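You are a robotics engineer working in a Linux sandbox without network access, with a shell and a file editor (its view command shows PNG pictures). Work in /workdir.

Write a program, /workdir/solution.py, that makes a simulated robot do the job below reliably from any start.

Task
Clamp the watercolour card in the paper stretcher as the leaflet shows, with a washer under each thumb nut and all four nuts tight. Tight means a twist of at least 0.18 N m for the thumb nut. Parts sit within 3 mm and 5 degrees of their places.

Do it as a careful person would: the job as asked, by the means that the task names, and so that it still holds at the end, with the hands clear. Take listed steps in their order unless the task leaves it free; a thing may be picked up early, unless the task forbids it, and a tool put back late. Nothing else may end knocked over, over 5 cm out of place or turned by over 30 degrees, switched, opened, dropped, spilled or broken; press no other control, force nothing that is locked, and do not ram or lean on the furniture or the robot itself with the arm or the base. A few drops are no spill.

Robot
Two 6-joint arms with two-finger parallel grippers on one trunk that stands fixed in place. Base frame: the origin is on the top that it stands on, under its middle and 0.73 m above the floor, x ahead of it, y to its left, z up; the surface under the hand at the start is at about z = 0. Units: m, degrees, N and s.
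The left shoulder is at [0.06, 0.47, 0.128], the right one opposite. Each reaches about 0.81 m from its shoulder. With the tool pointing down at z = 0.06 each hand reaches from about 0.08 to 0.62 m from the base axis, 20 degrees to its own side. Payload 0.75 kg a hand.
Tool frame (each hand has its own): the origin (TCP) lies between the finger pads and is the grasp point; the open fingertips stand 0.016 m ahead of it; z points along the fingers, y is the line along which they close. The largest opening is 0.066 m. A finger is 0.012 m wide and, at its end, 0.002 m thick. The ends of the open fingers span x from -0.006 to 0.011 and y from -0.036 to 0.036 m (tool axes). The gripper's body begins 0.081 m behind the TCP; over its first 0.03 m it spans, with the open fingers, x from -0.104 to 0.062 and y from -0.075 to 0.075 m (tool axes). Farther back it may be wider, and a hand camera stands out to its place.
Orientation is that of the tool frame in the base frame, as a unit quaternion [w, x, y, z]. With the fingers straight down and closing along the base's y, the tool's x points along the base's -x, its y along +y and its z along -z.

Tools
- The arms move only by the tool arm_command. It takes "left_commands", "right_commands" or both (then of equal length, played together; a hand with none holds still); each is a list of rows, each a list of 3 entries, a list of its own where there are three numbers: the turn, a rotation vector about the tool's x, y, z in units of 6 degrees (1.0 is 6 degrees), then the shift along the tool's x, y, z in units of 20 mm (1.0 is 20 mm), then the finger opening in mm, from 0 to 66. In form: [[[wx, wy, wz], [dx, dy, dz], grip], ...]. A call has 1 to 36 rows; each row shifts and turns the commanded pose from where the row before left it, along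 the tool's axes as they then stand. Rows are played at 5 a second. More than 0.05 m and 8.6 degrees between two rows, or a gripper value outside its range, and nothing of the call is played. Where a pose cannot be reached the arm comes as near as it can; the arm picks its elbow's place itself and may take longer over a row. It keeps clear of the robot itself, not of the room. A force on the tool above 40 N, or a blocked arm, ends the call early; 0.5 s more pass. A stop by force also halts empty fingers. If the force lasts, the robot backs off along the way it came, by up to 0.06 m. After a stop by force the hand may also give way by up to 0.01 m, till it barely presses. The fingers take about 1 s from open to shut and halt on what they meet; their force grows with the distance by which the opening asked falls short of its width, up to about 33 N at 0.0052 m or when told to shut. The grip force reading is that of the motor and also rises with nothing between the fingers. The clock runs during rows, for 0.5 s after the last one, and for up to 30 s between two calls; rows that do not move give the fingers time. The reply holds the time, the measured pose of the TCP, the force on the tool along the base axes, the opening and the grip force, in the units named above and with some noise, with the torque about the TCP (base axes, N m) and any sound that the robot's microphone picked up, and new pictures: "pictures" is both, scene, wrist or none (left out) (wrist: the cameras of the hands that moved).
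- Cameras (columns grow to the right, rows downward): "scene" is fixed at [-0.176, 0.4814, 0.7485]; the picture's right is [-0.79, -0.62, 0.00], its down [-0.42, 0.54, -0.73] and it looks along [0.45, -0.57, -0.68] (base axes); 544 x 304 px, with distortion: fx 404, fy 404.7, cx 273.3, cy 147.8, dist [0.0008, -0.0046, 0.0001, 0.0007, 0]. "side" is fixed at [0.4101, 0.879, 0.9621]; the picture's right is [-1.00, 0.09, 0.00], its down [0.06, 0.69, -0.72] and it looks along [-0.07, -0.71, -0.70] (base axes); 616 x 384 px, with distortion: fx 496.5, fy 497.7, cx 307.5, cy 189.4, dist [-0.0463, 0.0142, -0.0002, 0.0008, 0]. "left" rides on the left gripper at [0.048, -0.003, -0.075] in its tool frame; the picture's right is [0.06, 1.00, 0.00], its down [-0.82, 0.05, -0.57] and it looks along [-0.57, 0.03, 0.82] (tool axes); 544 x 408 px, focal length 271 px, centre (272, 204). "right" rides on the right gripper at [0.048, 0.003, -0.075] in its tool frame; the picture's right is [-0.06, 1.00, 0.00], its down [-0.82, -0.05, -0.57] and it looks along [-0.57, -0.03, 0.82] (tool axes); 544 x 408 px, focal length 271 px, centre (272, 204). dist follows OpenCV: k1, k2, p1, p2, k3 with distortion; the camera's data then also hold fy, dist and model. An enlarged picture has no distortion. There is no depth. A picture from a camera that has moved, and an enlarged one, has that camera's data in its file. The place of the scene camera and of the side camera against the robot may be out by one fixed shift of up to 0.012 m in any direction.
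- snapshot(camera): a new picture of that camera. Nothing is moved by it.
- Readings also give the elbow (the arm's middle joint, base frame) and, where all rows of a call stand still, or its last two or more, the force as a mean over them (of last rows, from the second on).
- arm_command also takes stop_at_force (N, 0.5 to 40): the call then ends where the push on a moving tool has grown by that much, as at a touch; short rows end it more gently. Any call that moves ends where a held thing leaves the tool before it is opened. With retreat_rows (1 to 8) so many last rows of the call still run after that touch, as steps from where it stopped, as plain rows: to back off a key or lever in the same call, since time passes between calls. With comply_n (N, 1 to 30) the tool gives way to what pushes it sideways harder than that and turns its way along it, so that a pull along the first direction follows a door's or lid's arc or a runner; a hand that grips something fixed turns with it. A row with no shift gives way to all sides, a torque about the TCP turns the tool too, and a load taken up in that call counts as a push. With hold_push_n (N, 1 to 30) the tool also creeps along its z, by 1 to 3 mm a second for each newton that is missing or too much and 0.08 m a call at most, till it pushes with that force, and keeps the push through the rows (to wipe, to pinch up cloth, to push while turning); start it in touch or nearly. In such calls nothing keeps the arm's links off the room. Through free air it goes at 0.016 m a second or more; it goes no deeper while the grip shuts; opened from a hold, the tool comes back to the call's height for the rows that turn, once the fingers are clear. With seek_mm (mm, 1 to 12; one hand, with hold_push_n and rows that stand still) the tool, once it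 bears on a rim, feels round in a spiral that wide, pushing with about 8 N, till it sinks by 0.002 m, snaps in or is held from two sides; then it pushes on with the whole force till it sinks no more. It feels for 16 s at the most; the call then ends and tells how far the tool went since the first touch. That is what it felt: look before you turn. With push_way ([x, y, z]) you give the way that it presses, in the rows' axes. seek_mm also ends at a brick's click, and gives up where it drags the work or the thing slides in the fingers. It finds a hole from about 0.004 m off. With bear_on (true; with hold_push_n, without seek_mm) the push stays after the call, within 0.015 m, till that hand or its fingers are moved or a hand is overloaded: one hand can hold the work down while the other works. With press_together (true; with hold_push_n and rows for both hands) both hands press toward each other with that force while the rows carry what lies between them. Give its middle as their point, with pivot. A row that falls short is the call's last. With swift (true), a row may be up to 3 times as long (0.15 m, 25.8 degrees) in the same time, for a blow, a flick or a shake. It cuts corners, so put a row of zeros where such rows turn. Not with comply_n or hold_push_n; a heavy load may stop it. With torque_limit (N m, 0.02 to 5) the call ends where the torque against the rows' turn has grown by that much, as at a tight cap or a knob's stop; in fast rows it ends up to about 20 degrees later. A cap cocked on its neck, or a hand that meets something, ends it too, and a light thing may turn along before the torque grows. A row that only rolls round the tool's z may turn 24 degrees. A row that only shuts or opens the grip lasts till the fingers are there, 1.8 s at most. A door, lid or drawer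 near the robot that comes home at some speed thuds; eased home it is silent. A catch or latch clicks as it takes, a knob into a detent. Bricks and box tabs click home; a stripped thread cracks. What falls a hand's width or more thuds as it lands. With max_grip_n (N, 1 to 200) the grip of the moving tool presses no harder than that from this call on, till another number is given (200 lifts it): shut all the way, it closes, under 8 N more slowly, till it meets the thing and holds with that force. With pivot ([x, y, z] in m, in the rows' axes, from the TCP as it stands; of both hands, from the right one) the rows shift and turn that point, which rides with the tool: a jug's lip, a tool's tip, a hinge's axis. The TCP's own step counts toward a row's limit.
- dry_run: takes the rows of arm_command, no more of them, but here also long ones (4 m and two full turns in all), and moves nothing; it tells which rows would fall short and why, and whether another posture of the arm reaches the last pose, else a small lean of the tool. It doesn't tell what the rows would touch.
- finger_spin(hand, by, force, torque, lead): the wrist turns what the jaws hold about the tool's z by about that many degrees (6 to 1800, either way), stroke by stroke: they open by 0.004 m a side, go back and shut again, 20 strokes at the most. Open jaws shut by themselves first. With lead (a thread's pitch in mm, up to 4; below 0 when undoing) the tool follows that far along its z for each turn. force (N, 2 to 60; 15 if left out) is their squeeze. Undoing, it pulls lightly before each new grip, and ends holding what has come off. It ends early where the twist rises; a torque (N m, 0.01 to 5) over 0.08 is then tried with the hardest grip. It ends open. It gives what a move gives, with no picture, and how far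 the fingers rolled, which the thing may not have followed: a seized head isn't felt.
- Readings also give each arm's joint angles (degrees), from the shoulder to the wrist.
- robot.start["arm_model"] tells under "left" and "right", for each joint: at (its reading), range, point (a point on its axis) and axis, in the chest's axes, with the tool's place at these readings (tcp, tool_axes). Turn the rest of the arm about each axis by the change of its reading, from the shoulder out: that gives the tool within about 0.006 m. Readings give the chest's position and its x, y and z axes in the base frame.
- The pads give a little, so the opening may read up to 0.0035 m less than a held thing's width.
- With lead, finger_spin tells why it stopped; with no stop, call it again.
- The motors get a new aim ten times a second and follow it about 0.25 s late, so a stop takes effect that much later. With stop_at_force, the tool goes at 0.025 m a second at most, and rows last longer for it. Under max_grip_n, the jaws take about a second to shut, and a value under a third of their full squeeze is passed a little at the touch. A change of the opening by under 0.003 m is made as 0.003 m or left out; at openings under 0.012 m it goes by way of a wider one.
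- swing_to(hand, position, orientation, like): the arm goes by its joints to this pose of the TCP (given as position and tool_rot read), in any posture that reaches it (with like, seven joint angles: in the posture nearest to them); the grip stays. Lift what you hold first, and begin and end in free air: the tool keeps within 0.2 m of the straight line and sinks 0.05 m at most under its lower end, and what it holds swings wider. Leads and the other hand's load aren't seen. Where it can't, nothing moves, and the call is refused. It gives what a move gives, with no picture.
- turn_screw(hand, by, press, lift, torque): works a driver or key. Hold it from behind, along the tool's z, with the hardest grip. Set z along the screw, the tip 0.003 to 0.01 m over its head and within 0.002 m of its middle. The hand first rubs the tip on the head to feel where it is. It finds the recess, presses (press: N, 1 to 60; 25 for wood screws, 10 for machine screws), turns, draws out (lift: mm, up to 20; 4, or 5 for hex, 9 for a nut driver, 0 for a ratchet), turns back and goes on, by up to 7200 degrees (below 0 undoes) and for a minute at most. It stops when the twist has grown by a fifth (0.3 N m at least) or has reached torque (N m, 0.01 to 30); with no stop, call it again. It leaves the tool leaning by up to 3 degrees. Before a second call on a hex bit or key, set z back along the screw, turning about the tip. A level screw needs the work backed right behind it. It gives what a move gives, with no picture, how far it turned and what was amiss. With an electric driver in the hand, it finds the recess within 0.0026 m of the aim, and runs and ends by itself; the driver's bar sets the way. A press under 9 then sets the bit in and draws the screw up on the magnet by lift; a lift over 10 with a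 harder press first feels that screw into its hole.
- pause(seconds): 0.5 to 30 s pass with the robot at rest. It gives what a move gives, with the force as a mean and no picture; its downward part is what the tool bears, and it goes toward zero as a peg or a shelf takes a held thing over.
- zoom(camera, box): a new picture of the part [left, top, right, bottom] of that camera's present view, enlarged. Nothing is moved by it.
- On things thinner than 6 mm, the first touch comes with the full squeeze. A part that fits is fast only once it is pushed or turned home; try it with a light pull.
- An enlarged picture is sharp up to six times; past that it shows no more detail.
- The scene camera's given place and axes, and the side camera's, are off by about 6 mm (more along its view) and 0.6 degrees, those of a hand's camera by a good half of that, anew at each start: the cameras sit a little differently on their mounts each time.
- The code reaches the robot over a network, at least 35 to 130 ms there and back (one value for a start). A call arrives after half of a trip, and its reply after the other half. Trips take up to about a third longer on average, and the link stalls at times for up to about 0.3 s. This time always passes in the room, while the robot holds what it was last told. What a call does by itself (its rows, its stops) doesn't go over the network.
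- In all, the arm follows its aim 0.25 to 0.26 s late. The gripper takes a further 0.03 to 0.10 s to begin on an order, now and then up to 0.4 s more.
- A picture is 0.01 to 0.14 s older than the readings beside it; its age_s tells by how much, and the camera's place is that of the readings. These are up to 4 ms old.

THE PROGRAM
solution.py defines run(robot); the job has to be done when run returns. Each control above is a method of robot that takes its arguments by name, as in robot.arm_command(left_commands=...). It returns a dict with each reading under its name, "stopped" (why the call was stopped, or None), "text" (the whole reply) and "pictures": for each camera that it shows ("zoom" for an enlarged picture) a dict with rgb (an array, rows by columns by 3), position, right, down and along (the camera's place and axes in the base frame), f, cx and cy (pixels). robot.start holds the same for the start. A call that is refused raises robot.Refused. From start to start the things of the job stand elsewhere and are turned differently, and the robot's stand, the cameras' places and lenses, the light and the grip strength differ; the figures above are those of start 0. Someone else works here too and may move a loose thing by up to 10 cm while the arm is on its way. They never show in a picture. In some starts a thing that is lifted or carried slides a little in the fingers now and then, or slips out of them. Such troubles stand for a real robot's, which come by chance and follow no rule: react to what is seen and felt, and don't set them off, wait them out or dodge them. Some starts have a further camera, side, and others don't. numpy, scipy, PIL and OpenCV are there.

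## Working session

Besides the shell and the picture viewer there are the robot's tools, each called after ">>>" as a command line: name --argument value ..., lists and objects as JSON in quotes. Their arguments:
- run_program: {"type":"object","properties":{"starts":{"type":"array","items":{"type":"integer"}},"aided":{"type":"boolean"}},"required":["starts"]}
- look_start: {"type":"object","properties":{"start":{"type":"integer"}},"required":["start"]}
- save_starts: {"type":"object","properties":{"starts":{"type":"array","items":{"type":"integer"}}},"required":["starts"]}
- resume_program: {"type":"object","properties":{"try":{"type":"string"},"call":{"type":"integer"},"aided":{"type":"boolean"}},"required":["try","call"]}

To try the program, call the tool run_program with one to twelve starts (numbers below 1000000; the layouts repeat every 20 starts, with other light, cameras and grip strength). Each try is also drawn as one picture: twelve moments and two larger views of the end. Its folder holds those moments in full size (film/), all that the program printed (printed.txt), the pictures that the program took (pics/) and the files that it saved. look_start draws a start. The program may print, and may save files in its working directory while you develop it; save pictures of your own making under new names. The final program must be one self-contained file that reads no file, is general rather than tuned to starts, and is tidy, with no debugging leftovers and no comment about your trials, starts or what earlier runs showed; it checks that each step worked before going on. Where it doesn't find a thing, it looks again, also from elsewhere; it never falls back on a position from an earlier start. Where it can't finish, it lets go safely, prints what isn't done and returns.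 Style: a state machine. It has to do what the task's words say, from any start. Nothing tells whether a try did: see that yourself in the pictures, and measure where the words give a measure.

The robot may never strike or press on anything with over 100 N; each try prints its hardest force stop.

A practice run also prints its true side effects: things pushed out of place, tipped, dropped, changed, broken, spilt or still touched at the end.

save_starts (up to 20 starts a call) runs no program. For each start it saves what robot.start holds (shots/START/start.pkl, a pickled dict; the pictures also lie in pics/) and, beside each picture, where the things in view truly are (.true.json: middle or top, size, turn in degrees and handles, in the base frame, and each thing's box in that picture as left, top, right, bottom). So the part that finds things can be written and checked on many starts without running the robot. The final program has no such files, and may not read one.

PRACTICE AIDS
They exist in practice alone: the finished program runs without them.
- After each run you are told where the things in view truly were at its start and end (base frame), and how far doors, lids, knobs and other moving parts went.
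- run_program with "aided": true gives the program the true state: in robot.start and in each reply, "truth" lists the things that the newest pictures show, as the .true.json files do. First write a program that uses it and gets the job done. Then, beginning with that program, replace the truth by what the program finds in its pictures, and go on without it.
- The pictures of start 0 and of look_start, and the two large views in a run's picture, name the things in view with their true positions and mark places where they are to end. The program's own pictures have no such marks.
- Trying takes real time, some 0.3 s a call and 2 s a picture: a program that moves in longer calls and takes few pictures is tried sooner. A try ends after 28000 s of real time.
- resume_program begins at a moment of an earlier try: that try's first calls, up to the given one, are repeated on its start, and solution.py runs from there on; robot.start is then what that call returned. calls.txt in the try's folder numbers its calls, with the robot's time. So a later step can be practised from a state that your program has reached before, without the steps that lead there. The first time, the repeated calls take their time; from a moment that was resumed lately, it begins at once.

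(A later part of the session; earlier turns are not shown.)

```bash
cd /workdir; cat dev/src/00_head.py dev/src/10_geometry.py dev/src/20_shapes.py
```

```text
"""Clamp the watercolour card in the paper stretcher."""

from functools import lru_cache
from itertools import product

import cv2
import numpy as np
from scipy.spatial.transform import Rotation

# Sizes of the kit (m).
SKIN = 0.0003
BOARD_TOP = 0.012
BOARD_HALF = (0.16, 0.41)
BASE_HALF = (0.100, 0.130)
BASE_TOP = 0.036
BASE_THICK = 0.018
RECESS_HALF = (0.077, 0.108)
STUD_RADIUS = 0.003
STUD_HEIGHT = 0.033
LONG_SPAN = 0.226
SHORT_SPAN = 0.164
STUDS = np.array([[x * SHORT_SPAN / 2, y * LONG_SPAN / 2, 0.0] for x in (-1, 1) for y in (-1, 1)])
BAR_WIDTH = 0.026
BAR_THICK = 0.016
BAR_HOLE = 0.0035
BEVEL = 0.00012
LAP_PLAY = 0.0005
CARD_HALF = (0.074, 0.105)
CARD_THICK = 0.002
WASHER_RADIUS = 0.010
WASHER_HOLE = 0.0035
WASHER_THICK = 0.004
NUT_RADIUS = 0.01265
NUT_BOSS = 0.0076
NUT_HOLE = 0.0031
NUT_HEIGHT = 0.016
NUT_HEAD = 0.011

# The robot.
GAMMA = 1.35
WAIST_INWARD = 75.5
WAIST_OUTWARD = 60.0
WIDE_OPEN = 0.066
TIP = 0.016
TIP_SEEN = 0.0172
TIP_WIDTH = 0.010
TIP_MIDDLE = 0.003
FINGER_ROOM = 0.012
LENS = (0.048, 0.0, -0.075)


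# ---------------------------------------------------------------- geometry

AHEAD, LEFT, UP = np.eye(3)
DOWNWARD = np.diag([-1.0, 1.0, -1.0])


def unit(v):
    v = np.asarray(v, float)
    return v / max(np.linalg.norm(v), 1e-12)


def turn(vector):
    """Rotation matrix of a rotation vector in radians."""
    return cv2.Rodrigues(np.asarray(vector, float))[0]


def about(axis, degrees):
    return turn(unit(axis) * np.radians(degrees))


def rotvec(matrix):
    sine = np.array([matrix[2, 1] - matrix[1, 2], matrix[0, 2] - matrix[2, 0], matrix[1, 0] - matrix[0, 1]]) / 2
    cosine = (np.trace(matrix) - 1) / 2
    if cosine < -0.9:
        return Rotation.from_matrix(matrix).as_rotvec()
    return unit(sine) * np.arctan2(np.linalg.norm(sine), cosine)


def angle_between(a, b):
    return np.degrees(np.arccos(np.clip(unit(a) @ unit(b), -1, 1)))


def swing(a, b):
    """The least rotation that takes direction a to direction b."""
    axis = np.cross(a, b)
    if np.linalg.norm(axis) < 1e-9:
        axis = np.cross(a, [0.3, 0.5, 0.8])
    return about(axis, angle_between(a, b))


def leaning(yaw, pitch=0.0, roll=0.0):
    """Axes of a tool that points down, turned by yaw, then tipped toward its camera and to its side."""
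    return about(UP, yaw) @ DOWNWARD @ about(LEFT, pitch) @ about(AHEAD, roll)


def pose(position=(0, 0, 0), axes=None):
    matrix = np.eye(4)
    matrix[:3, 3] = position
    if axes is not None:
        matrix[:3, :3] = axes
    return matrix


def inverse(matrix):
    return pose(-matrix[:3, :3].T @ matrix[:3, 3], matrix[:3, :3].T)


def apply(matrix, points):
    return np.asarray(points, float) @ matrix[:3, :3].T + matrix[:3, 3]


def moved(matrix, step):
    """The pose turned about its own origin by step[:3] and shifted by step[3:] (outer axes)."""
    return pose(matrix[:3, 3] + step[3:], turn(step[:3]) @ matrix[:3, :3])


def shifted(matrix, shift):
    return pose(matrix[:3, 3] + shift, matrix[:3, :3])


def difference(a, b):
    """The step for which moved(b, step) is a."""
    return np.r_[rotvec(a[:3, :3] @ b[:3, :3].T), a[:3, 3] - b[:3, 3]]


def between(start, end, stride, degrees):
    """Poses on the straight way from start (left out) to end, at most a stride and an angle apart."""
    step = difference(end, start)
    count = max(np.linalg.norm(step[3:]) / stride, np.degrees(np.linalg.norm(step[:3])) / degrees)
    return [moved(start, step * share) for share in np.linspace(0, 1, int(count) + 2)[1:]]


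def heading(vector):
    return np.degrees(np.arctan2(vector[1], vector[0]))


def wrap(degrees, period=360):
    return (degrees + period / 2) % period - period / 2


def spread(degrees, metres, origin=None, pivot=None):
    """Covariance of a pose at origin that may turn about pivot and may shift."""
    sigma = np.r_[np.radians(np.broadcast_to(degrees, 3)), np.broadcast_to(metres, 3)]
    carry = np.eye(6)
    if pivot is not None:
        carry[3:, :3] = np.cross(np.eye(3), np.asarray(origin) - pivot).T
    return carry @ np.diag(sigma ** 2) @ carry.T


# ---------------------------------------------------------------- shapes of the parts

class Shape:
    """A rigid thing as points on its edges, and as boxes and upright cylinders that hide things.

    Each point carries the normals of the two faces that meet there.
    """

    def __init__(self, colour):
        self.colour = colour
        self.points = np.zeros((0, 3))
        self.first = np.zeros((0, 3))
        self.second = np.zeros((0, 3))
        self.weights = np.zeros(0)
        self.boxes = []
        self.cylinders = []

    def add(self, points, first, second, weight):
        count = len(points)
        self.points = np.r_[self.points, points]
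        self.first = np.r_[self.first, np.broadcast_to(first, (count, 3))]
        self.second = np.r_[self.second, np.broadcast_to(second, (count, 3))]
        self.weights = np.r_[self.weights, [weight] * count]

    def line(self, start, end, first, second, pitch, weight=1.0):
        start, end = np.array(start, float), np.array(end, float)
        count = max(1, round(np.linalg.norm(end - start) / pitch))
        share = (np.arange(count)[:, None] + 0.5) / count
        self.add(start + share * (end - start), first, second, weight)

    def ring(self, centre, radius, facing, count, hole=False, weight=1.0):
        angles = 2 * np.pi * (np.arange(count) + 0.5) / count
        outward = np.c_[np.cos(angles), np.sin(angles), np.zeros(count)]
        self.add(centre + radius * outward, facing * UP, -outward if hole else outward, weight)

    def prism(self, outline, half_width, pitch, foot=1.0):
        """The edges of an anticlockwise outline in (x, z), drawn out along y."""
        corners = [np.array([x, 0.0, z]) for x, z in outline]
        side = np.array([0.0, 1.0, 0.0])
        for before, here, after in zip(corners[-1:] + corners, corners, corners[1:] + corners[:1]):
            last, face = np.cross(unit(here - before), -side), np.cross(unit(after - here), -side)
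            for sign in (-1, 1):
                offset = sign * half_width * side
                self.line(here + offset, after + offset, face, sign * side, pitch,
                          foot if face[2] < -0.5 else 1.0)
            if last @ (after - here) < 0:
                self.line(here - half_width * side, here + half_width * side, last, face,
                          min(pitch, half_width / 4), foot if min(last[2], face[2]) < -0.5 else 1.0)

    def box(self, centre, half):
        self.boxes.append((np.array(centre, float), np.array(half, float)))

    def hides(self, eye, points):
        """Which points lie behind the solid as seen from the eye (all in the shape's frame)."""
        way = points - eye
        way = np.where(np.abs(way) < 1e-9, 1e-9, way)
        hidden = np.zeros(len(points), bool)
        for centre, half in self.boxes:
            low, high = (centre - half + SKIN - eye) / way, (centre + half - SKIN - eye) / way
            enter, leave = np.minimum(low, high).max(1), np.maximum(low, high).min(1)
            hidden |= (enter < leave) & (enter < 1) & (leave > 0)
        for x, y, radius, bottom, top, _ in self.cylinders:
            start = eye[:2] - (x, y)
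            square = (way[:, :2] ** 2).sum(1)
            middle = -(way[:, :2] @ start) / square
            room = middle ** 2 - (start @ start - (radius - SKIN) ** 2) / square
            half = np.sqrt(np.maximum(room, 0))
            low, high = (bottom + SKIN - eye[2]) / way[:, 2], (top - SKIN - eye[2]) / way[:, 2]
            enter = np.maximum(middle - half, np.minimum(low, high))
            leave = np.minimum(middle + half, np.maximum(low, high))
            hidden |= (room > 0) & (enter < leave) & (enter < 1) & (leave > 0)
        return hidden

    def edges(self, eye):
        """The edge points that the eye sees: place, direction, way into the face, and kind."""
        sight = eye - self.points
        sight /= np.linalg.norm(sight, axis=1)[:, None]
        one, two = (self.first * sight).sum(1), (self.second * sight).sum(1)
        inward = -np.where((one > two)[:, None], self.second, self.first)
        crease = np.minimum(one, two) > 0.03
        keep = np.maximum(one, two) > 0.1
        found = [self.points, np.cross(self.first, self.second), inward, crease, self.weights]
        found = [part[keep] for part in found]
        for x, y, radius, bottom, top, outlined in self.cylinders:
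            flat = np.r_[eye[:2] - (x, y), 0.0]
            if not outlined or np.linalg.norm(flat) < 1.5 * radius:
                continue
            count = max(2, round((top - bottom) / 0.002))
            heights = bottom + (top - bottom) * (np.arange(count) + 0.5) / count
            for sign in (-1, 1):
                out = turn(sign * UP * np.arccos(radius / np.linalg.norm(flat))) @ unit(flat)
                extra = [np.array([x, y, 0.0]) + radius * out + heights[:, None] * UP,
                         np.tile(UP, (count, 1)), np.tile(-out, (count, 1)),
                         np.zeros(count, bool), np.ones(count)]
                found = [np.concatenate(pair) for pair in zip(found, extra)]
        found[3] = found[3] | self.hides(eye, 2 * (found[0] - 0.001 * found[2]) - eye)
        seen = ~self.hides(eye, found[0])
        return [part[seen] for part in found]


def slab_shape(half, top, bottom, colour, pitch, foot=0.3):
    shape = Shape(colour)
    shape.prism([(-half[0], bottom), (half[0], bottom), (half[0], top), (-half[0], top)], half[1], pitch, foot)
    shape.box([0, 0, (top + bottom) / 2], [half[0], half[1], (top - bottom) / 2])
    return shape


def base_shape():
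    """Origin in the middle of the top face, the long side along y."""
    shape = slab_shape(BASE_HALF, 0.0, -BASE_THICK, "wood", 0.005)
    shape.boxes = []
    shape.box([0, 0, -BASE_THICK / 2 - CARD_THICK], [*BASE_HALF, BASE_THICK / 2 - CARD_THICK])
    for x, y, _ in STUDS:
        shape.cylinders.append((x, y, STUD_RADIUS, 0.0, STUD_HEIGHT, False))
    return shape


def bar_shape(span, colour, tabs):
    """Origin in the middle, the holes along x; tabs is +1 with the end tabs flush on top, else -1."""
    end, step, half = span / 2 + BAR_WIDTH / 2, span / 2 - BAR_WIDTH / 2 - LAP_PLAY, BAR_THICK / 2
    outline = [(-end, -half), (end, -half), (end, 0), (step, 0), (step, half),
               (-step, half), (-step, 0), (-end, 0)]
    if tabs > 0:
        outline = [(-x, -z) for x, z in outline]
    shape = Shape(colour)
    shape.prism(outline, BAR_WIDTH / 2 - BEVEL, 0.005, 0.4)
    shape.box([0, 0, 0], [step, BAR_WIDTH / 2, half])
    shape.box([0, 0, tabs * half / 2], [end, BAR_WIDTH / 2, half / 2])
    for x in (-span / 2, span / 2):
        for facing in (-1, 1):
            centre = np.array([x, 0, (tabs + facing) * half / 2])
            shape.ring(centre, BAR_HOLE, facing, 14, hole=True)
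    return shape


def nut_shape():
    """Origin in the middle of its height, the boss downward."""
    shape = Shape("brass")
    top, neck = NUT_HEIGHT / 2, NUT_HEIGHT / 2 - NUT_HEAD
    shape.ring(top * UP, NUT_RADIUS, 1, 48)
    shape.ring(neck * UP, NUT_RADIUS, -1, 48, weight=0.7)
    shape.ring(-top * UP, NUT_BOSS, -1, 28, weight=0.7)
    shape.ring(top * UP, NUT_HOLE, 1, 20, hole=True)
    shape.ring(-top * UP, NUT_HOLE, -1, 20, hole=True)
    shape.cylinders = [(0, 0, NUT_RADIUS, neck, top, True), (0, 0, NUT_BOSS, -top, neck, True)]
    return shape


def washer_shape():
    shape = Shape("dark")
    half = WASHER_THICK / 2
    for facing in (-1, 1):
        shape.ring(facing * half * UP, WASHER_RADIUS, facing, 48)
        shape.ring(facing * half * UP, WASHER_HOLE, facing, 20, hole=True, weight=0.5)
    shape.cylinders = [(0, 0, WASHER_RADIUS, -half, half, True)]
    return shape


def finger_edges(gap, side):
    """In the tool's frame: the two corners of a fingertip, and the ways its outline runs back from them."""
    near, far = np.array([0.0083, side * gap / 2, TIP_SEEN]), np.array([-0.0017, side * gap / 2, TIP_SEEN])
    return near, far, np.array([0.2, side * 0.44, -1.0]), np.array([-0.36, side * 0.1, -1.0])


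def fingers_shape(gap):
    shape = Shape("black")
    for side in (-1, 1):
        near, far, back, inner = finger_edges(gap, side)
        corner = near + side * 0.00146 * LEFT
        pad = unit([0, -side, -0.1])
        shape.line(near, far, pad, UP, 0.0005)
        shape.line(corner, corner + 0.02 * back, unit([1, 0, 0.2]), unit([0, side, 0.44]), 0.001)
        shape.line(far, far + 0.045 * inner, pad, unit([-1, 0, 0.36]), 0.002)
    return shape


@lru_cache(64)
def hand_cloud(gap):
    """Points all over the gripper in the tool's frame, and how much room each stands for."""
    points, pads = [], []
    for depth in (0, 0.002, 0.005, 0.009, 0.014, 0.02, 0.028, 0.038, 0.05, 0.065, 0.08):
        for x in np.linspace(-0.002 - 0.36 * depth, 0.0085 + 0.3 * depth, 4):
            for y in (0.1 * depth, 0.002 + 0.44 * depth):
                points += [(x, side * (gap / 2 + y), TIP - depth) for side in (-1, 1)]
                pads += [0.06 * depth] * 2
    for z in (-0.081, -0.111):
        for x in np.linspace(-0.104, 0.062, 10):
            for y in np.linspace(-0.075, 0.075, 9):
                points.append((x, y, z))
                pads.append(0.007)
    return np.array(points), np.array(pads)
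```

```bash
cd /workdir; cat dev/src/30_vision.py dev/src/40_kinematics.py
```

```text
# ---------------------------------------------------------------- pictures

def ramp(value, low, high):
    return np.clip((value - low) / (high - low), 0, 1)


def white_gains(rgb):
    """Channel gains that make the bright, nearly neutral pixels of a picture grey."""
    pixels = rgb[::3, ::3].reshape(-1, 3).astype(float) + 2
    tint = np.log(pixels[:, ::2] / pixels[:, 1:2])
    pale = (np.abs(tint).max(1) < 0.2) & (pixels[:, 1] > 130) & (pixels.max(1) < 245)
    if pale.sum() < 300:
        return None
    red, blue = np.exp(-np.median(tint[pale], 0))
    return np.array([red, 1.0, blue])


class View:
    """A picture with its camera's pose, and a likelihood map for each colour of the kit."""

    def __init__(self, picture, gains, camera=None):
        rgb = np.asarray(picture["rgb"])
        self.focal = np.array([picture["f"], picture.get("fy", picture["f"])], float)
        self.centre = np.array([picture["cx"], picture["cy"]], float) - 0.5
        if picture.get("dist") is not None:
            lens = np.array([[self.focal[0], 0, self.centre[0]], [0, self.focal[1], self.centre[1]], [0, 0, 1]])
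            rgb = cv2.undistort(rgb, lens, np.asarray(picture["dist"], float))
        self.camera = picture_pose(picture) if camera is None else camera
        self.glare = ramp(rgb.max(2).astype(np.float32), 235, 250)
        self.image = cv2.GaussianBlur(rgb.astype(np.float32), (0, 0), 0.6) * gains.astype(np.float32)
        self.height, self.width = rgb.shape[:2]
        self.blind = np.zeros((self.height, self.width), np.uint8)
        self.maps = {}

    def likely(self, colour):
        if colour not in self.maps:
            self.maps[colour] = self.colour_map(colour).astype(np.float32)
        return self.maps[colour]

    def colour_map(self, colour):
        soft = cv2.GaussianBlur(self.image, (0, 0), 0.7) + 5
        level = soft.max(2)
        red, blue = np.log(soft[..., 0] / soft[..., 1]), np.log(soft[..., 2] / soft[..., 1])
        if colour == "green":
            return ramp(-red - blue, 0.17, 0.33) * ramp(-red, 0.1, 0.25)
        if colour == "red":
            return ramp(red + 0.4 * blue, 0.25, 0.42)
        if colour == "wood":
            return ramp(red - blue, 0.14, 0.3) * ramp(red + 0.4 * blue, 0.42, 0.25)
        if colour == "brass":
            return ramp(-blue, 0.35, 0.7) * ramp(red, 0.65, 0.5)
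        if colour == "board":
            return ramp(blue - red, 0.04, 0.11) * ramp(-red - blue, 0.33, 0.17)
        if colour == "white":
            return ramp(np.abs(red - blue), 0.25, 0.15) * ramp(blue - red, 0.13, 0.07) * ramp(level, 60, 100)
        if colour == "dark":
            return ramp(np.log(level) + 2.5 * np.minimum(np.hypot(red, blue), 0.25), 5.6, 3.0)
        if colour == "black":
            return ramp(level, 90, 55)
        return np.ones_like(level)

    def sides(self, colour, lines):
        """Along lines of pixels: how likely the colour is just before and just after each of them."""
        inside = self.sample(self.likely(colour), lines)
        before, after = (inside[:, :-6] + inside[:, 1:-5]) / 2, (inside[:, 5:-1] + inside[:, 6:]) / 2
        if colour == "dark":
            return ramp(before, 0.15, 0.3), ramp(before - after, 0.06, 0.01)
        if colour == "brass":
            return np.maximum(before, self.sample(self.glare, lines[:, :-6])), after
        return before, after

    def project(self, points):
        local = apply(inverse(self.camera), points)
        return self.centre + self.focal * local[..., :2] / np.maximum(local[..., 2:], 1e-3)

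    def ray(self, pixels):
        flat = (np.asarray(pixels, float) - self.centre) / self.focal
        return np.concatenate([flat, np.ones_like(flat[..., :1])], -1) @ self.camera[:3, :3].T

    def on_plane(self, pixels, height):
        rays = self.ray(pixels)
        return self.camera[:3, 3] + rays * (height - self.camera[2, 3]) / np.minimum(rays[..., 2:], -1e-3)

    def shows(self, pixels, margin=3):
        inside = ((pixels >= margin) & (pixels <= (self.width - 1 - margin, self.height - 1 - margin))).all(-1)
        spots = np.where(inside[..., None], np.round(pixels), 0).astype(int)
        return inside & (self.blind[spots[..., 1], spots[..., 0]] == 0)

    def sample(self, plane, pixels):
        pixels = np.clip(pixels, -1e4, 1e4).astype(np.float32)
        return cv2.remap(plane, pixels[..., 0], pixels[..., 1], cv2.INTER_LINEAR,
                         borderMode=cv2.BORDER_REPLICATE)


def picture_pose(picture):
    axes = np.array([picture["right"], picture["down"], picture["along"]], float).T
    return pose(picture["position"], Rotation.from_matrix(axes).as_matrix())


class Trace:
    """The edges that a view offers near the outline of a shape: a few candidates for each point."""

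    CANDIDATES = 3

    def __init__(self, view, shape, place, reach, others=()):
        self.view = view
        eye = view.camera[:3, 3]
        points, along, inward, crease, weights = shape.edges(apply(inverse(place), eye))
        world = apply(place, points)
        pixels = view.project(world)
        keep = view.shows(pixels) & (apply(inverse(view.camera), world)[:, 2] > 0.01)
        for other, other_place in others:
            back = inverse(other_place)
            keep &= ~other.hides(apply(back, eye), apply(back, world))
        self.points, self.weights = points[keep], weights[keep]
        if not keep.any():
            return
        pixels, crease = pixels[keep], crease[keep]
        tangent = view.project(apply(place, self.points + 1e-4 * along[keep])) - pixels
        tangent /= np.linalg.norm(tangent, axis=1)[:, None] + 1e-12
        normal = tangent[:, ::-1] * (1, -1)
        into = view.project(apply(place, self.points + 1e-4 * inward[keep])) - pixels
        normal *= np.where((into * normal).sum(1) > 0, -1, 1)[:, None]
        steps = np.arange(-reach - 3, reach + 4)
        lines = pixels[:, None] + steps[None, :, None] * normal[:, None]
        profile = sum(view.sample(view.image, lines + side * tangent[:, None]) for side in (-1, 0, 1)) / 3
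        before, after = view.sides(shape.colour, lines)
        contrast = (np.linalg.norm(profile[:, 4:-2] - profile[:, 2:-4], axis=2)
                    / (np.linalg.norm(profile[:, 3:-3], axis=2) + 40))
        light = profile ** GAMMA
        slope = np.linalg.norm(light[:, 4:-2] - light[:, 2:-4], axis=2)
        score = np.sqrt(np.minimum(contrast, 0.3) / 0.3) * ramp(contrast, 0.015, 0.04) * before
        score *= np.where(crease[:, None], 0.6 + 0.4 * after, 1 - 0.85 * after)
        score *= view.shows(lines[:, 3:-3], 1)
        peak = (slope[:, 1:-1] >= slope[:, :-2]) & (slope[:, 1:-1] > slope[:, 2:])
        score = score[:, 1:-1] * peak
        best = np.argsort(-score, 1)[:, :self.CANDIDATES]
        left, middle, right = (np.take_along_axis(slope, best + k, 1) for k in range(3))
        fine = np.clip(0.5 * (left - right) / np.minimum(left - 2 * middle + right, -1e-6), -0.5, 0.5)
        self.normal = normal
        self.scores = np.take_along_axis(score, best, 1)
        self.targets = (pixels * normal).sum(1)[:, None] + best + 1 - reach + fine

    def match(self, place, width):
        """For each point: the miss in pixels, how much it counts, and its change with the pose."""
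        view = self.view
        world = apply(place, self.points)
        local = apply(inverse(view.camera), world)
        depth = np.maximum(local[:, 2], 1e-3)
        pixels = view.centre + view.focal * local[:, :2] / depth[:, None]
        misses = self.targets - (pixels * self.normal).sum(1)[:, None]
        trust = self.scores * np.exp(-0.5 * (misses / width) ** 2)
        best = trust.argmax(1)[:, None]
        scaled = self.normal * view.focal / depth[:, None]
        pull = np.c_[scaled, -(scaled * local[:, :2]).sum(1) / depth] @ view.camera[:3, :3].T
        slopes = np.c_[np.cross(world - place[:3, 3], pull), pull]
        return (np.take_along_axis(misses, best, 1)[:, 0],
                np.take_along_axis(trust, best, 1)[:, 0] * self.weights, slopes)


class Fit:
    """The pose of a shape that brings its edges onto those of some views, given a guess and its spread.

    Support is the share of the edges that were found; weakest is that share in the worst direction.
    """

    POINTS_ALIKE = 8.0

    def __init__(self, views, shape, guess, covariance, reaches=(10, 5, 3), others=()):
        self.place, self.support, self.weakest, self.count = guess, 0.0, 0.0, 0
        self.information = np.zeros((6, 6))
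        prior = np.linalg.inv(covariance)
        for reach in reaches:
            traces = [Trace(view, shape, self.place, reach, others) for view in views]
            traces = [trace for trace in traces if len(trace.points)]
            self.count = sum(len(trace.points) for trace in traces)
            if self.count < 6:
                self.support = self.weakest = 0.0
                break
            for width in np.array([0.6, 0.45, 0.3, 0.25]) * reach:
                misses, trust, slopes = self.match(traces, width)
                weights = trust / (self.POINTS_ALIKE * (0.4 * max(width, 0.8)) ** 2)
                self.information = slopes.T @ (slopes * weights[:, None])
                pull = slopes.T @ (weights * misses) + prior @ difference(guess, self.place)
                self.place = moved(self.place, np.linalg.solve(self.information + prior, pull))
            weights = np.concatenate([trace.weights for trace in traces])
            met = np.minimum(2 * self.match(traces, 0.9)[1], weights)
            offered, found = (slopes[:, 3:].T @ (slopes[:, 3:] * share[:, None]) for share in (weights, met))
            self.support = met.sum() / weights.sum()
            self.weakest = np.linalg.eigvals(np.linalg.solve(offered + 1e4 * np.eye(3), found)).real.min()
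        self.covariance = np.linalg.inv(self.information + prior)

    def match(self, traces, width):
        return [np.concatenate(part) for part in zip(*(trace.match(self.place, width) for trace in traces))]


def overlap(view, shape, place, others=()):
    """How well the shape's silhouette and its colour cover each other near its outline, from 0 to 1."""
    pixels = view.project(apply(place, shape.points))
    margin = 0.004 * view.focal[0] / np.linalg.norm(place[:3, 3] - view.camera[:3, 3]) + 2
    low = np.maximum(pixels.min(0) - margin, 0)
    high = np.minimum(pixels.max(0) + margin, (view.width, view.height))
    if (high - low).min() < 4:
        return 0.0
    step = max(1.0, np.sqrt(np.prod(high - low) / 4000))
    grid = np.stack(np.meshgrid(*(np.arange(a, b, step) for a, b in zip(low, high))), -1)
    eye = view.camera[:3, 3]
    far = eye + 2 * view.ray(grid.reshape(-1, 2))

    def covered(solid, at):
        return solid.hides(apply(inverse(at), eye), apply(inverse(at), far)).reshape(grid.shape[:2])

    inside = covered(shape, place)
    counted = (cv2.distanceTransform(np.uint8(~inside), cv2.DIST_L2, 3) <= margin / step + 0.5) & view.shows(grid)
    if shape.colour == "brass":
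        counted &= view.sample(view.glare, grid) < 0.5
    for other, other_place in others:
        if np.linalg.norm(other_place[:3, 3] - eye) < np.linalg.norm(place[:3, 3] - eye) + 0.1:
            counted &= ~covered(other, other_place) | (other_place[2, 3] < place[2, 3])
    colour = view.sample(view.likely(shape.colour), grid)
    return float(np.minimum(inside, colour)[counted].sum() / (np.maximum(inside, colour)[counted].sum() + 1))


def slide_onto(view, shape, place, reach):
    """The pose shifted across the line of sight to where the shape's outline meets its colour best."""
    points, _, inward, crease, _ = shape.edges(apply(inverse(place), view.camera[:3, 3]))
    pixels = view.project(apply(place, points))
    keep = ~crease & (np.abs(pixels - view.centre) < view.centre + reach).all(1)
    if keep.sum() < 6:
        return place
    pixels = pixels[keep]
    into = view.project(apply(place, points[keep] + 1e-4 * inward[keep])) - pixels
    into *= 4 / (np.linalg.norm(into, axis=1)[:, None] + 1e-12)
    plane = cv2.GaussianBlur(view.likely(shape.colour), (0, 0), 2.5)
    grid = np.arange(-reach, reach + 1, 3)
    shifts = np.stack(np.meshgrid(grid, grid), -1).reshape(-1, 2)
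    spots = pixels[None] + shifts[:, None]
    gain = (view.sample(plane, spots + into) - view.sample(plane, spots - into)) * view.shows(spots)
    best = shifts[(gain.sum(1) - 0.002 * len(pixels) * np.linalg.norm(shifts, axis=1) / 3).argmax()]
    depth = np.median(apply(inverse(view.camera), apply(place, points[keep]))[:, 2])
    return shifted(place, view.camera[:3, :2] @ (best * depth / view.focal))


# ---------------------------------------------------------------- kinematics and calibration

class Chain:
    """Closed-form kinematics of a waist, two links and a spherical wrist, without any errors."""

    def __init__(self, model, chest):
        points = np.array(model["point"], float)
        self.shoulder = points[1] + chest
        self.upper = np.linalg.norm(points[3] - points[1])
        self.fore = np.linalg.norm(points[5] - points[3])
        self.hand = np.linalg.norm(model["tcp"] - points[5])
        self.side = np.sign(self.shoulder[1])
        waist = sorted([-self.side * WAIST_INWARD, self.side * WAIST_OUTWARD])
        self.limits = np.radians([waist, (-60, 79), (10, 150), (-130, 130), (14, 124), (-172, 172)])

    def frames(self, joints):
        """The axes of the upper arm, the forearm, the wrist and the tool."""
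        upper = turn(joints[0] * UP) @ turn(joints[1] * LEFT)
        fore = upper @ turn(joints[2] * LEFT)
        wrist = fore @ turn(joints[3] * UP) @ turn(joints[4] * LEFT)
        return upper, fore, wrist, wrist @ turn(joints[5] * UP)

    def forward(self, joints):
        upper, fore, _, tool = self.frames(joints)
        return pose(self.shoulder + self.upper * upper[:, 2] + self.fore * fore[:, 2] + self.hand * tool[:, 2], tool)

    def solve(self, tool):
        """The joints for a pose or a stack of poses, elbow up; past its reach, those of a straight arm."""
        x, y, z = (tool[..., :3, 3] - self.hand * tool[..., :3, 2] - self.shoulder).T
        waist = np.arctan2(y, x)
        bend = np.arccos(np.minimum(1, (x * x + y * y + z * z - self.upper ** 2 - self.fore ** 2)
                                    / (2 * self.upper * self.fore)))
        lift = np.arctan2(np.hypot(x, y), z) - np.arctan2(self.fore * np.sin(bend), self.upper + self.fore * np.cos(bend))
        x, y, z = np.moveaxis(tool[..., :3, :3].T, 1, 0)
        x, y = np.cos(waist) * x + np.sin(waist) * y, np.cos(waist) * y - np.sin(waist) * x
        x, z = np.cos(lift + bend) * x - np.sin(lift + bend) * z, np.cos(lift + bend) * z + np.sin(lift + bend) * x
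        return np.array([waist, lift, bend, np.arctan2(y[2], x[2]), np.arccos(np.clip(z[2], -1, 1)),
                         np.arctan2(z[1], -z[0])]).T

    def room(self, joints):
        """How many degrees the joints stay from their nearest limit."""
        return np.degrees(np.minimum(joints - self.limits[:, 0], self.limits[:, 1] - joints).min(-1))

    def strain(self, joints):
        """How awkward a posture is: a nearly straight elbow, a joint near its limit, a twisted wrist."""
        _, _, elbow, twist, _, roll = np.degrees(joints).T
        room = self.room(joints)
        return np.where(room < 1, np.inf, 0.4 * np.maximum(0, 45 - elbow) + 0.6 * np.maximum(0, 10 - room)
                        + 0.03 * np.abs(twist) + 0.02 * np.abs(roll))

    def levers(self, joints):
        """The lever of the hand's weight about each joint."""
        upper, fore, wrist, _ = self.frames(joints)
        hand = 0.5 * self.hand * np.array([-wrist[1, 2], wrist[0, 2], 0])
        elbow = hand @ upper[:, 1] + self.fore * np.sin(joints[1] + joints[2])
        return np.array([0, elbow + self.upper * np.sin(joints[1]), elbow, hand @ fore[:, 2], hand @ wrist[:, 1], 0])


class Calibration:
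    """Where hand and camera truly are, learned from sightings of the stretcher's base and of the fingers.

    The unknowns are the joints' offsets, their sag, the arm's mounting and the camera's mounting.
    """

    SIGMA = np.r_[np.radians([1.5, 1, 1, 3, 2, 3]), np.radians([0.01, 0.3, 0.3, 2, 2, 0.01]),
                  np.radians([0.4, 0.4, 3]), 0.02, 0.02, 0.004, np.radians([0.5] * 3), [0.004] * 3]

    def __init__(self, chain, lens):
        self.chain, self.lens = chain, lens
        self.errors = np.zeros(len(self.SIGMA))
        self.covariance = np.diag(self.SIGMA ** 2)

    def mounting(self, errors):
        return moved(pose(self.chain.shoulder), errors[12:18]) @ pose(-self.chain.shoulder)

    def eye(self, errors=None):
        """The camera's pose in the tool's frame."""
        return moved(self.lens, (self.errors if errors is None else errors)[18:])

    def tool(self, joints, errors=None):
        errors = self.errors if errors is None else errors
        bent = joints + errors[:6] + errors[6:12] * self.chain.levers(joints)
        return self.mounting(errors) @ self.chain.forward(bent)

    def joints(self, tool):
        bent = self.chain.solve(inverse(self.mounting(self.errors)) @ tool) - self.errors[:6]
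        return bent - self.errors[6:12] * self.chain.levers(bent)

    def expected(self, joints, place, errors):
        """A thing's pose before the camera; with no joints, its place is given in the tool's frame."""
        holder = np.eye(4) if joints is None else self.tool(joints, errors)
        return inverse(holder @ self.eye(errors)) @ place

    def slopes(self, joints, place):
        here = self.expected(joints, place, self.errors)
        return np.array([difference(self.expected(joints, place, self.errors + step), here) / 1e-6
                         for step in 1e-6 * np.eye(len(self.errors))]).T

    def doubt(self, joints, place):
        """The covariance with which a thing in a known place shows, in that place's outer axes."""
        back = np.kron(np.eye(2), place[:3, :3] @ self.expected(joints, place, self.errors)[:3, :3].T)
        slopes = back @ self.slopes(joints, place)
        return slopes @ self.covariance @ slopes.T

    def sighting(self, joints, place, camera, fit):
        """The fit of a thing whose place is known, as seen from the camera, with its weight."""
        into = np.kron(np.eye(2), camera[:3, :3].T)
        noise = into @ np.linalg.inv(fit.information + np.eye(6)) @ into.T + spread(0.05, 0.0002)
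        return joints, place, inverse(camera) @ fit.place, np.linalg.inv(noise)

    def learn(self, sightings):
        """Solves for the errors. Sightings that disagree count less; the newest is believed at first."""
        slopes = [self.slopes(joints, place) for joints, place, _, _ in sightings]
        for believed in (len(sightings) - 1, None, None, None):
            normal, pull = np.diag(self.SIGMA ** -2), -self.errors / self.SIGMA ** 2
            for index, (slope, (joints, place, seen, weight)) in enumerate(zip(slopes, sightings)):
                miss = difference(seen, self.expected(joints, place, self.errors))
                weighted = slope.T @ weight / (1 if index == believed else 1 + miss @ weight @ miss / 12)
                normal, pull = normal + weighted @ slope, pull + weighted @ miss
            self.covariance = np.linalg.inv(normal)
            self.errors = self.errors + self.covariance @ pull

    def miss(self, sighting):
        """How far a sighting is from what is expected, in standard deviations."""
        joints, place, seen, weight = sighting
        miss = difference(seen, self.expected(joints, place, self.errors))
        return np.sqrt(miss @ weight @ miss / 6)
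```

```bash
cd /workdir; cat dev/src/50_arm.py dev/src/55_room.py dev/src/58_parts.py
```

```text
# ---------------------------------------------------------------- an arm

class Trouble(Exception):
    """A step did not go as planned."""


class Arm:
    """One arm with its fingers and its camera. All poses here are true ones, after calibration.

    The joints are soft and have friction, so each is commanded ahead of where it should stand:
    by its droop under gravity, and by half its dead band in the way it is going.
    """

    BAND = np.radians([0.27, 0.6, 0.42, 0.1, 0.17, 0.3])
    DROOP = np.radians([0, -2.4, -2.1, 0, 0, 0])
    STRIDE = np.radians([3.5, 3.5, 4, 6, 6, 7])

    def __init__(self, robot, name):
        self.robot, self.name = robot, name
        start = robot.start
        picture = start["pictures"][name]
        self.chain = Chain(start["arm_model"][name], start["chest position"])
        self.calibration = Calibration(self.chain, inverse(self.reading(start)) @ picture_pose(picture))
        self.gains = white_gains(picture["rgb"])
        self.opening = WIDE_OPEN
        self.command, self.anchored = None, False
        self.bias, self.way = np.zeros(6), np.zeros(6)
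        self.sightings = []
        self.part = self.grip = self.width = None
        self.note(start)
        self.frame = self.view()

    def reading(self, reply):
        w, x, y, z = reply[self.name + "_tool_rot"]
        return pose(reply[self.name + "_position"], Rotation.from_quat([x, y, z, w]).as_matrix())

    def note(self, reply):
        """Takes in a reply; the camera's pose is finer than the other readings."""
        self.reply = reply
        self.picture = (reply.get("pictures") or {}).get(self.name)
        read = self.reading(reply)
        if self.picture is not None:
            read = picture_pose(self.picture) @ inverse(self.calibration.lens)
        self.joints = self.chain.solve(read)
        self.gap = reply[self.name + "_finger_gap"]
        self.force = np.array(reply[self.name + "_force"], float)
        self.torque = np.array(reply[self.name + "_ft_torque"], float)

    @property
    def tool(self):
        return self.calibration.tool(self.joints)

    def solids(self):
        """The hand and the forearm as boxes, for the other arm to keep clear of."""
        fore = self.chain.frames(self.joints)[1]
        middle = apply(self.tool, -self.chain.hand * UP) - fore[:, 2] * self.chain.fore / 2
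        return hand_solids(self.tool) + [solid(pose(middle, fore), (0, 0, self.chain.fore / 2 + 0.04), 0.05)]

    def solve(self, tool, room=0.0):
        """The joints for a pose, or None where it is out of reach."""
        joints = self.calibration.joints(tool)
        return joints if self.chain.room(joints) >= room else None

    def strain(self, tools):
        """How awkward each of a stack of poses is; inf where it is out of reach."""
        errors = self.calibration.errors
        return self.chain.strain(self.chain.solve(inverse(self.calibration.mounting(errors)) @ tools) - errors[:6])

    def reach(self, tool):
        joints = self.solve(tool, -1.0)
        if joints is None:
            raise Trouble(f"the {self.name} arm cannot reach that far")
        return joints

    def effort(self, joints):
        """How far it is to these joints, in degrees of the slowest one."""
        return np.degrees(np.abs((joints - self.joints) * self.STRIDE[0] / self.STRIDE).max())

    def droop(self, joints):
        return self.DROOP * self.chain.levers(joints) + self.bias

    def anchor(self):
        """Gives the arm an absolute command where it stands, so that rows can count from it."""
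        self.command, self.way = self.joints + self.droop(self.joints), np.zeros(6)
        self.anchored = True
        aim = self.chain.forward(self.command)
        x, y, z, w = Rotation.from_matrix(aim[:3, :3]).as_quat().tolist()
        self.note(self.robot.swing_to(hand=self.name, position=aim[:3, 3].tolist(), orientation=[w, x, y, z],
                                      like=list(self.reply[self.name + "_joint angles"])))

    def row(self, start, end):
        step = inverse(start) @ end
        return [(np.degrees(rotvec(step[:3, :3])) / 6).tolist(), (step[:3, 3] / 0.02).tolist(), 1000 * self.opening]

    def play(self, commands, rest=1, look=False, **options):
        """Sends joint commands as rows. Returns why the arm stopped early, or None."""
        aims = [self.chain.forward(self.command)]
        for command in commands:
            aims += between(aims[-1], self.chain.forward(command), 0.045, 8.3)
        aims += aims[-1:] * rest
        rows = [self.row(*pair) for pair in zip(aims, aims[1:])]
        for first in range(0, len(rows), 36):
            pictures = {"pictures": "wrist"} if look and first + 36 >= len(rows) else {}
            self.note(self.robot.arm_command(**{self.name + "_commands": rows[first:first + 36]},
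                                             **pictures, **options))
            cause = self.reply["stopped"] or ("out of reach" if "out of reach" in self.reply["text"] else None)
            if cause:
                self.command, self.way = self.joints + self.droop(self.joints), np.zeros(6)
                self.anchored = False
                return cause
        self.command = commands[-1] if len(commands) else self.command
        return None

    def telling(self, change):
        """The part of a change of the joints that moves the tool; a nearly straight elbow hardly does."""
        here = self.chain.forward(self.joints)
        slopes = np.array([difference(self.chain.forward(self.joints + step), here) / 1e-6
                           for step in 1e-6 * np.eye(6)]) * (0.1, 0.1, 0.1, 1, 1, 1)
        normal = slopes @ slopes.T
        return np.linalg.solve(normal + 0.02 ** 2 * np.eye(6), normal @ change)

    def follow(self, path, free=True, **options):
        """Takes the joints along a path; in free air, the miss at its end corrects the droop."""
        commands, last = [], self.joints
        for joints in path:
            self.way = np.where(np.abs(joints - last) > np.radians(0.04), np.sign(joints - last), self.way)
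            last = joints
            commands.append(joints + self.droop(joints) + self.BAND * self.way)
        cause = self.play(commands, **options)
        if free and not cause:
            self.bias += 0.5 * self.telling(last - self.joints)
        return cause

    def steps(self, start, end):
        count = int(np.abs((end - start) / self.STRIDE).max()) + 1
        return [start + (end - start) * share for share in np.linspace(0, 1, count + 1)[1:]]

    def glide(self, *targets, stride=0.015, **options):
        """Moves the tool along straight lines."""
        tools = [tool for pair in zip((self.tool, *targets), targets) for tool in between(*pair, stride, 5)]
        cause = self.follow([self.reach(tool) for tool in tools], **options)
        if cause:
            raise Trouble(f"the {self.name} arm was stopped: {cause}")

    def miss(self, target, marks):
        """How far the worst of some points of the tool is from its place: sideways, and in height."""
        off = apply(target, marks) - apply(self.tool, marks)
        return np.hypot(off[:, 0], off[:, 1]).max(), np.abs(off[:, 2]).max()

    def settle(self, target, marks, sideways=0.0007, height=0.002, tries=6):
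        """Nudges the tool until those points of it are in their places."""
        goal = self.reach(target)
        for attempt in range(tries):
            if np.all(np.divide(self.miss(target, marks), (sideways, height)) < 1 + 0.12 * attempt):
                return
            self.follow([self.joints + self.telling(goal - self.joints)], look=True)

    def set_fingers(self, opening, **options):
        """Opens or shuts the fingers where the hand stands."""
        self.opening = opening
        return self.play([], rest=2, **options)

    def shot(self):
        """The newest picture with the joints and the opening that go with it."""
        if self.picture is None:
            self.play([], look=True)
        return self.picture, self.joints, self.gap

    def view(self, shot=None):
        """A picture with the camera's true pose and the fingers masked out."""
        picture, joints, gap = shot or self.shot()
        tool = self.calibration.tool(joints)
        view = View(picture, self.gains, tool @ self.calibration.eye())
        for side in (-1, 1):
            near, far, back, inner = finger_edges(gap - 0.002, side)
            near, outward = near + (0.001, 0, 0.0007), side * 0.3 * LEFT
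            corners = [near, near + side * 0.002 * LEFT, near + 0.028 * back, near + 0.028 * back + outward,
                       far + 0.075 * inner + outward, far + 0.075 * inner, far]
            cv2.fillPoly(view.blind, [view.project(apply(tool, corners)).astype(np.int32)], 1)
        return view

    def sees(self, tool, points):
        """Which points the camera would show past the open fingers with the tool in this pose."""
        local = apply(inverse(tool @ self.calibration.eye()), points)
        return self.frame.shows(self.frame.project(apply(self.frame.camera, local)), 8)

    def aimed(self, axes, point, row, distance):
        """The tool's pose with these axes whose camera has the point on a row of its picture."""
        eye = self.calibration.eye()
        ray = eye[:3, :3] @ unit([0, row, 1])
        return pose(point - axes @ (eye[:3, 3] + distance * ray), axes)


# ---------------------------------------------------------------- what stands in the way

def solid(place, half, radius=0.0):
    """A box whose upright edges are rounded off by a radius, which adds to its size."""
    return inverse(place), np.array(half, float), radius


def clearance(solids, points, pads=0.0):
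    """The least distance from the points to the solids; below zero where they overlap."""
    back, half, radius = (np.array(part) for part in zip(*solids))
    x, y, z = (np.abs(back[:, :3, :3] @ points.T + back[:, :3, 3:]) - half[..., None]).transpose(1, 0, 2)
    flat = np.sqrt(np.maximum(x, 0) ** 2 + np.maximum(y, 0) ** 2) + np.minimum(np.maximum(x, y), 0) - radius[:, None]
    outside = np.sqrt(np.maximum(flat, 0) ** 2 + np.maximum(z, 0) ** 2)
    return (outside + np.minimum(np.maximum(flat, z), 0) - pads).min()


def hand_solids(tool):
    """Fingertips, fingers and body of a nearly shut hand."""
    return [solid(tool @ pose((0.002, 0, -0.002)), (0.017, 0.035, 0.018)),
            solid(tool @ pose((0, 0, -0.05)), (0.033, 0.06, 0.03)),
            solid(tool @ pose((-0.02, 0, -0.135)), (0.088, 0.08, 0.06))]


def surroundings(base):
    """Table, board and base, and the zones past the board's edges that the hands keep out of."""
    floor = base @ pose(-BASE_TOP * UP)
    solids = [solid(floor @ pose(-0.1 * UP), (2, 2, 0.1)),
              solid(floor, (*BOARD_HALF, BOARD_TOP)),
              solid(floor, (*BASE_HALF, BASE_TOP)),
              solid(floor, (BASE_HALF[0] + 0.012, 0.021, BASE_TOP - 0.01)),
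              solid(floor, (0.021, BASE_HALF[1] + 0.012, BASE_TOP - 0.01)),
              solid(floor @ pose((BOARD_HALF[0] + 0.02, 0, 0), about(LEFT, 35)) @ pose(0.1 * AHEAD), (0.1, 2, 0.4)),
              solid(floor @ pose(-(BOARD_HALF[1] + 0.27) * LEFT), (2, 0.1, 1)),
              solid(floor @ pose((BOARD_HALF[1] + 0.35) * LEFT), (BOARD_HALF[0], 0.3, 0.095))]
    solids += [solid(base @ pose(stud), (0, 0, STUD_HEIGHT), STUD_RADIUS) for stud in STUDS]
    return solids


# ---------------------------------------------------------------- the parts

class Grip:
    """A way to hold a part: its pose in the tool's frame, the width between the pads, and how awkward it is."""

    def __init__(self, axes, point, at, width, cost):
        self.place = pose(np.subtract(at, axes.T @ point), axes.T)
        self.width, self.cost = width, cost


def depth_for(reach, pitch):
    """How far behind the tips a point is held so that their lower corner reaches this far below it."""
    return (reach - TIP_WIDTH / 2 * abs(np.sin(np.radians(pitch)))) / np.cos(np.radians(pitch))


def bar_grips(span):
    """Grips on every face; those from which the hand's camera sees the bar's far end are better."""
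    grips = []
    for roll, pitch, offset, short in product((0, 180, 90, -90), range(-40, 41, 10), np.linspace(-0.28, 0.28, 7) * span,
                                              (0.0025, 0.006, 0.009)):
        width, height = (BAR_THICK, BAR_WIDTH) if roll % 180 else (BAR_WIDTH, BAR_THICK)
        grip = Grip(about(AHEAD, roll) @ leaning(0, pitch), offset * AHEAD,
                    (TIP_MIDDLE, 0, TIP - depth_for(height / 2 - short, pitch)), width,
                    0.15 * abs(pitch) + 200 * abs(offset) + 2000 * (short - 0.0025))
        grip.cost += 12 * (angle_between(apply(grip.place, (span + BAR_WIDTH) / 2 * AHEAD) - LENS, UP) > 69)
        grips.append(grip)
    return grips


def washer_grips():
    return [Grip(leaning(0, pitch), (0, 0, 0), (TIP_MIDDLE, 0, TIP - depth_for(WASHER_THICK / 2 + 0.0012, pitch)),
                 2 * WASHER_RADIUS, 0.6 * abs(pitch)) for pitch in range(-24, 25, 4)]


def nut_grips():
    return [Grip(leaning(0, pitch), (NUT_HEIGHT - NUT_HEAD) / 2 * UP,
                 (0.001 + 0.002 * abs(np.sin(np.radians(pitch))), 0, TIP - depth), 2 * NUT_RADIUS,
                 0.1 * abs(pitch) + 1500 * (0.0075 - depth))
            for pitch in [*range(-180, 180, 5)] for depth in (0.0075, 0.0055, 0.0035, 0.0015)]


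def tipped(tilts):
    """Axes that lean by each of the tilts, in so many directions."""
    return [about(UP, 360 * step / count) @ about(AHEAD, tilt) for tilt, count in tilts for step in range(count)]


class Kind:
    """A sort of part: its looks and its bulk, how it may lie and be held, and where it belongs.

    Its mouths are the lower openings of its holes; its twins are the turns that leave it as it is.
    """

    def __init__(self, name, shape, half, radius, seats, distance, stances, grips=(), mouths=()):
        self.name, self.shape, self.seats, self.distance = name, shape, seats, distance
        self.stances, self.mouths = stances, np.array(mouths, float)
        self.grips = sorted(grips, key=lambda grip: grip.cost)
        self.half, self.radius = np.array(half, float), radius
        self.size = self.half + (radius, radius, 0)
        self.twins = np.array([pose(axes=about(UP, angle)) for angle in range(0, 360, 15 if radius else 180)])
        if radius:
            rim = [about(UP, angle)[:, 0] * radius for angle in range(0, 360, 30)]
        else:
            rim = [(x, y, 0) for x in np.linspace(-half[0], half[0], 25) for y in (-half[1], half[1])]
            rim += [(x, y, 0) for x in (-half[0], half[0]) for y in np.arange(-half[1], half[1], 0.01)]
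        self.cloud = np.array([np.add(point, z * UP) for point in rim for z in (-half[2], half[2])])

    def solid(self, place):
        return solid(place, self.half, self.radius)


def bar_kind(name, span, colour, tabs, seats, distance):
    stances = [about(LEFT, pitch) @ about(AHEAD, roll)
               for rolls, pitches in (((0, 180), (0, 11, -11)), ((33, -33, 147, -147, 90, -90), (0,)))
               for pitch in pitches for roll in rolls]
    return Kind(name, bar_shape(span, colour, tabs), ((span + BAR_WIDTH) / 2, BAR_WIDTH / 2, BAR_THICK / 2), 0,
                seats, distance, stances, bar_grips(span),
                [(side * span / 2, 0, (tabs - 1) * BAR_THICK / 4) for side in (-1, 1)])


CARD = Kind("card", slab_shape(CARD_HALF, CARD_THICK / 2, -CARD_THICK / 2, "white", 0.005),
            (*CARD_HALF, CARD_THICK / 2), 0, [pose(-CARD_THICK / 2 * UP)], 0.26, [np.eye(3)])
LONG_BAR = bar_kind("long bar", LONG_SPAN, "green", -1,
                    [pose((side * SHORT_SPAN / 2, 0, BAR_THICK / 2), about(UP, 90)) for side in (1, -1)], 0.2)
SHORT_BAR = bar_kind("short bar", SHORT_SPAN, "red", 1,
                     [pose((0, side * LONG_SPAN / 2, BAR_THICK / 2)) for side in (1, -1)], 0.18)
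WASHER = Kind("washer", washer_shape(), (0, 0, WASHER_THICK / 2), WASHER_RADIUS,
              [pose(stud + (BAR_THICK + WASHER_THICK / 2) * UP) for stud in STUDS], 0.135,
              tipped([(0, 1), (25, 4)]), washer_grips(), [-WASHER_THICK / 2 * UP])
NUT = Kind("thumb nut", nut_shape(), (0, 0, NUT_HEIGHT / 2), NUT_RADIUS,
           [pose(stud + (BAR_THICK + WASHER_THICK + NUT_HEIGHT / 2) * UP) for stud in STUDS], 0.14,
           tipped([(0, 1), (180, 1), (35, 8), (90, 12), (145, 6)]), nut_grips(), [-NUT_HEIGHT / 2 * UP])
KINDS = (CARD, LONG_BAR, SHORT_BAR, WASHER, NUT)


class Part:
    """One part: where it was last seen, and how far along it is."""

    def __init__(self, kind, place):
        self.kind, self.place = kind, place
        self.seat = None
        self.tight = False
        self.setbacks = 0
```

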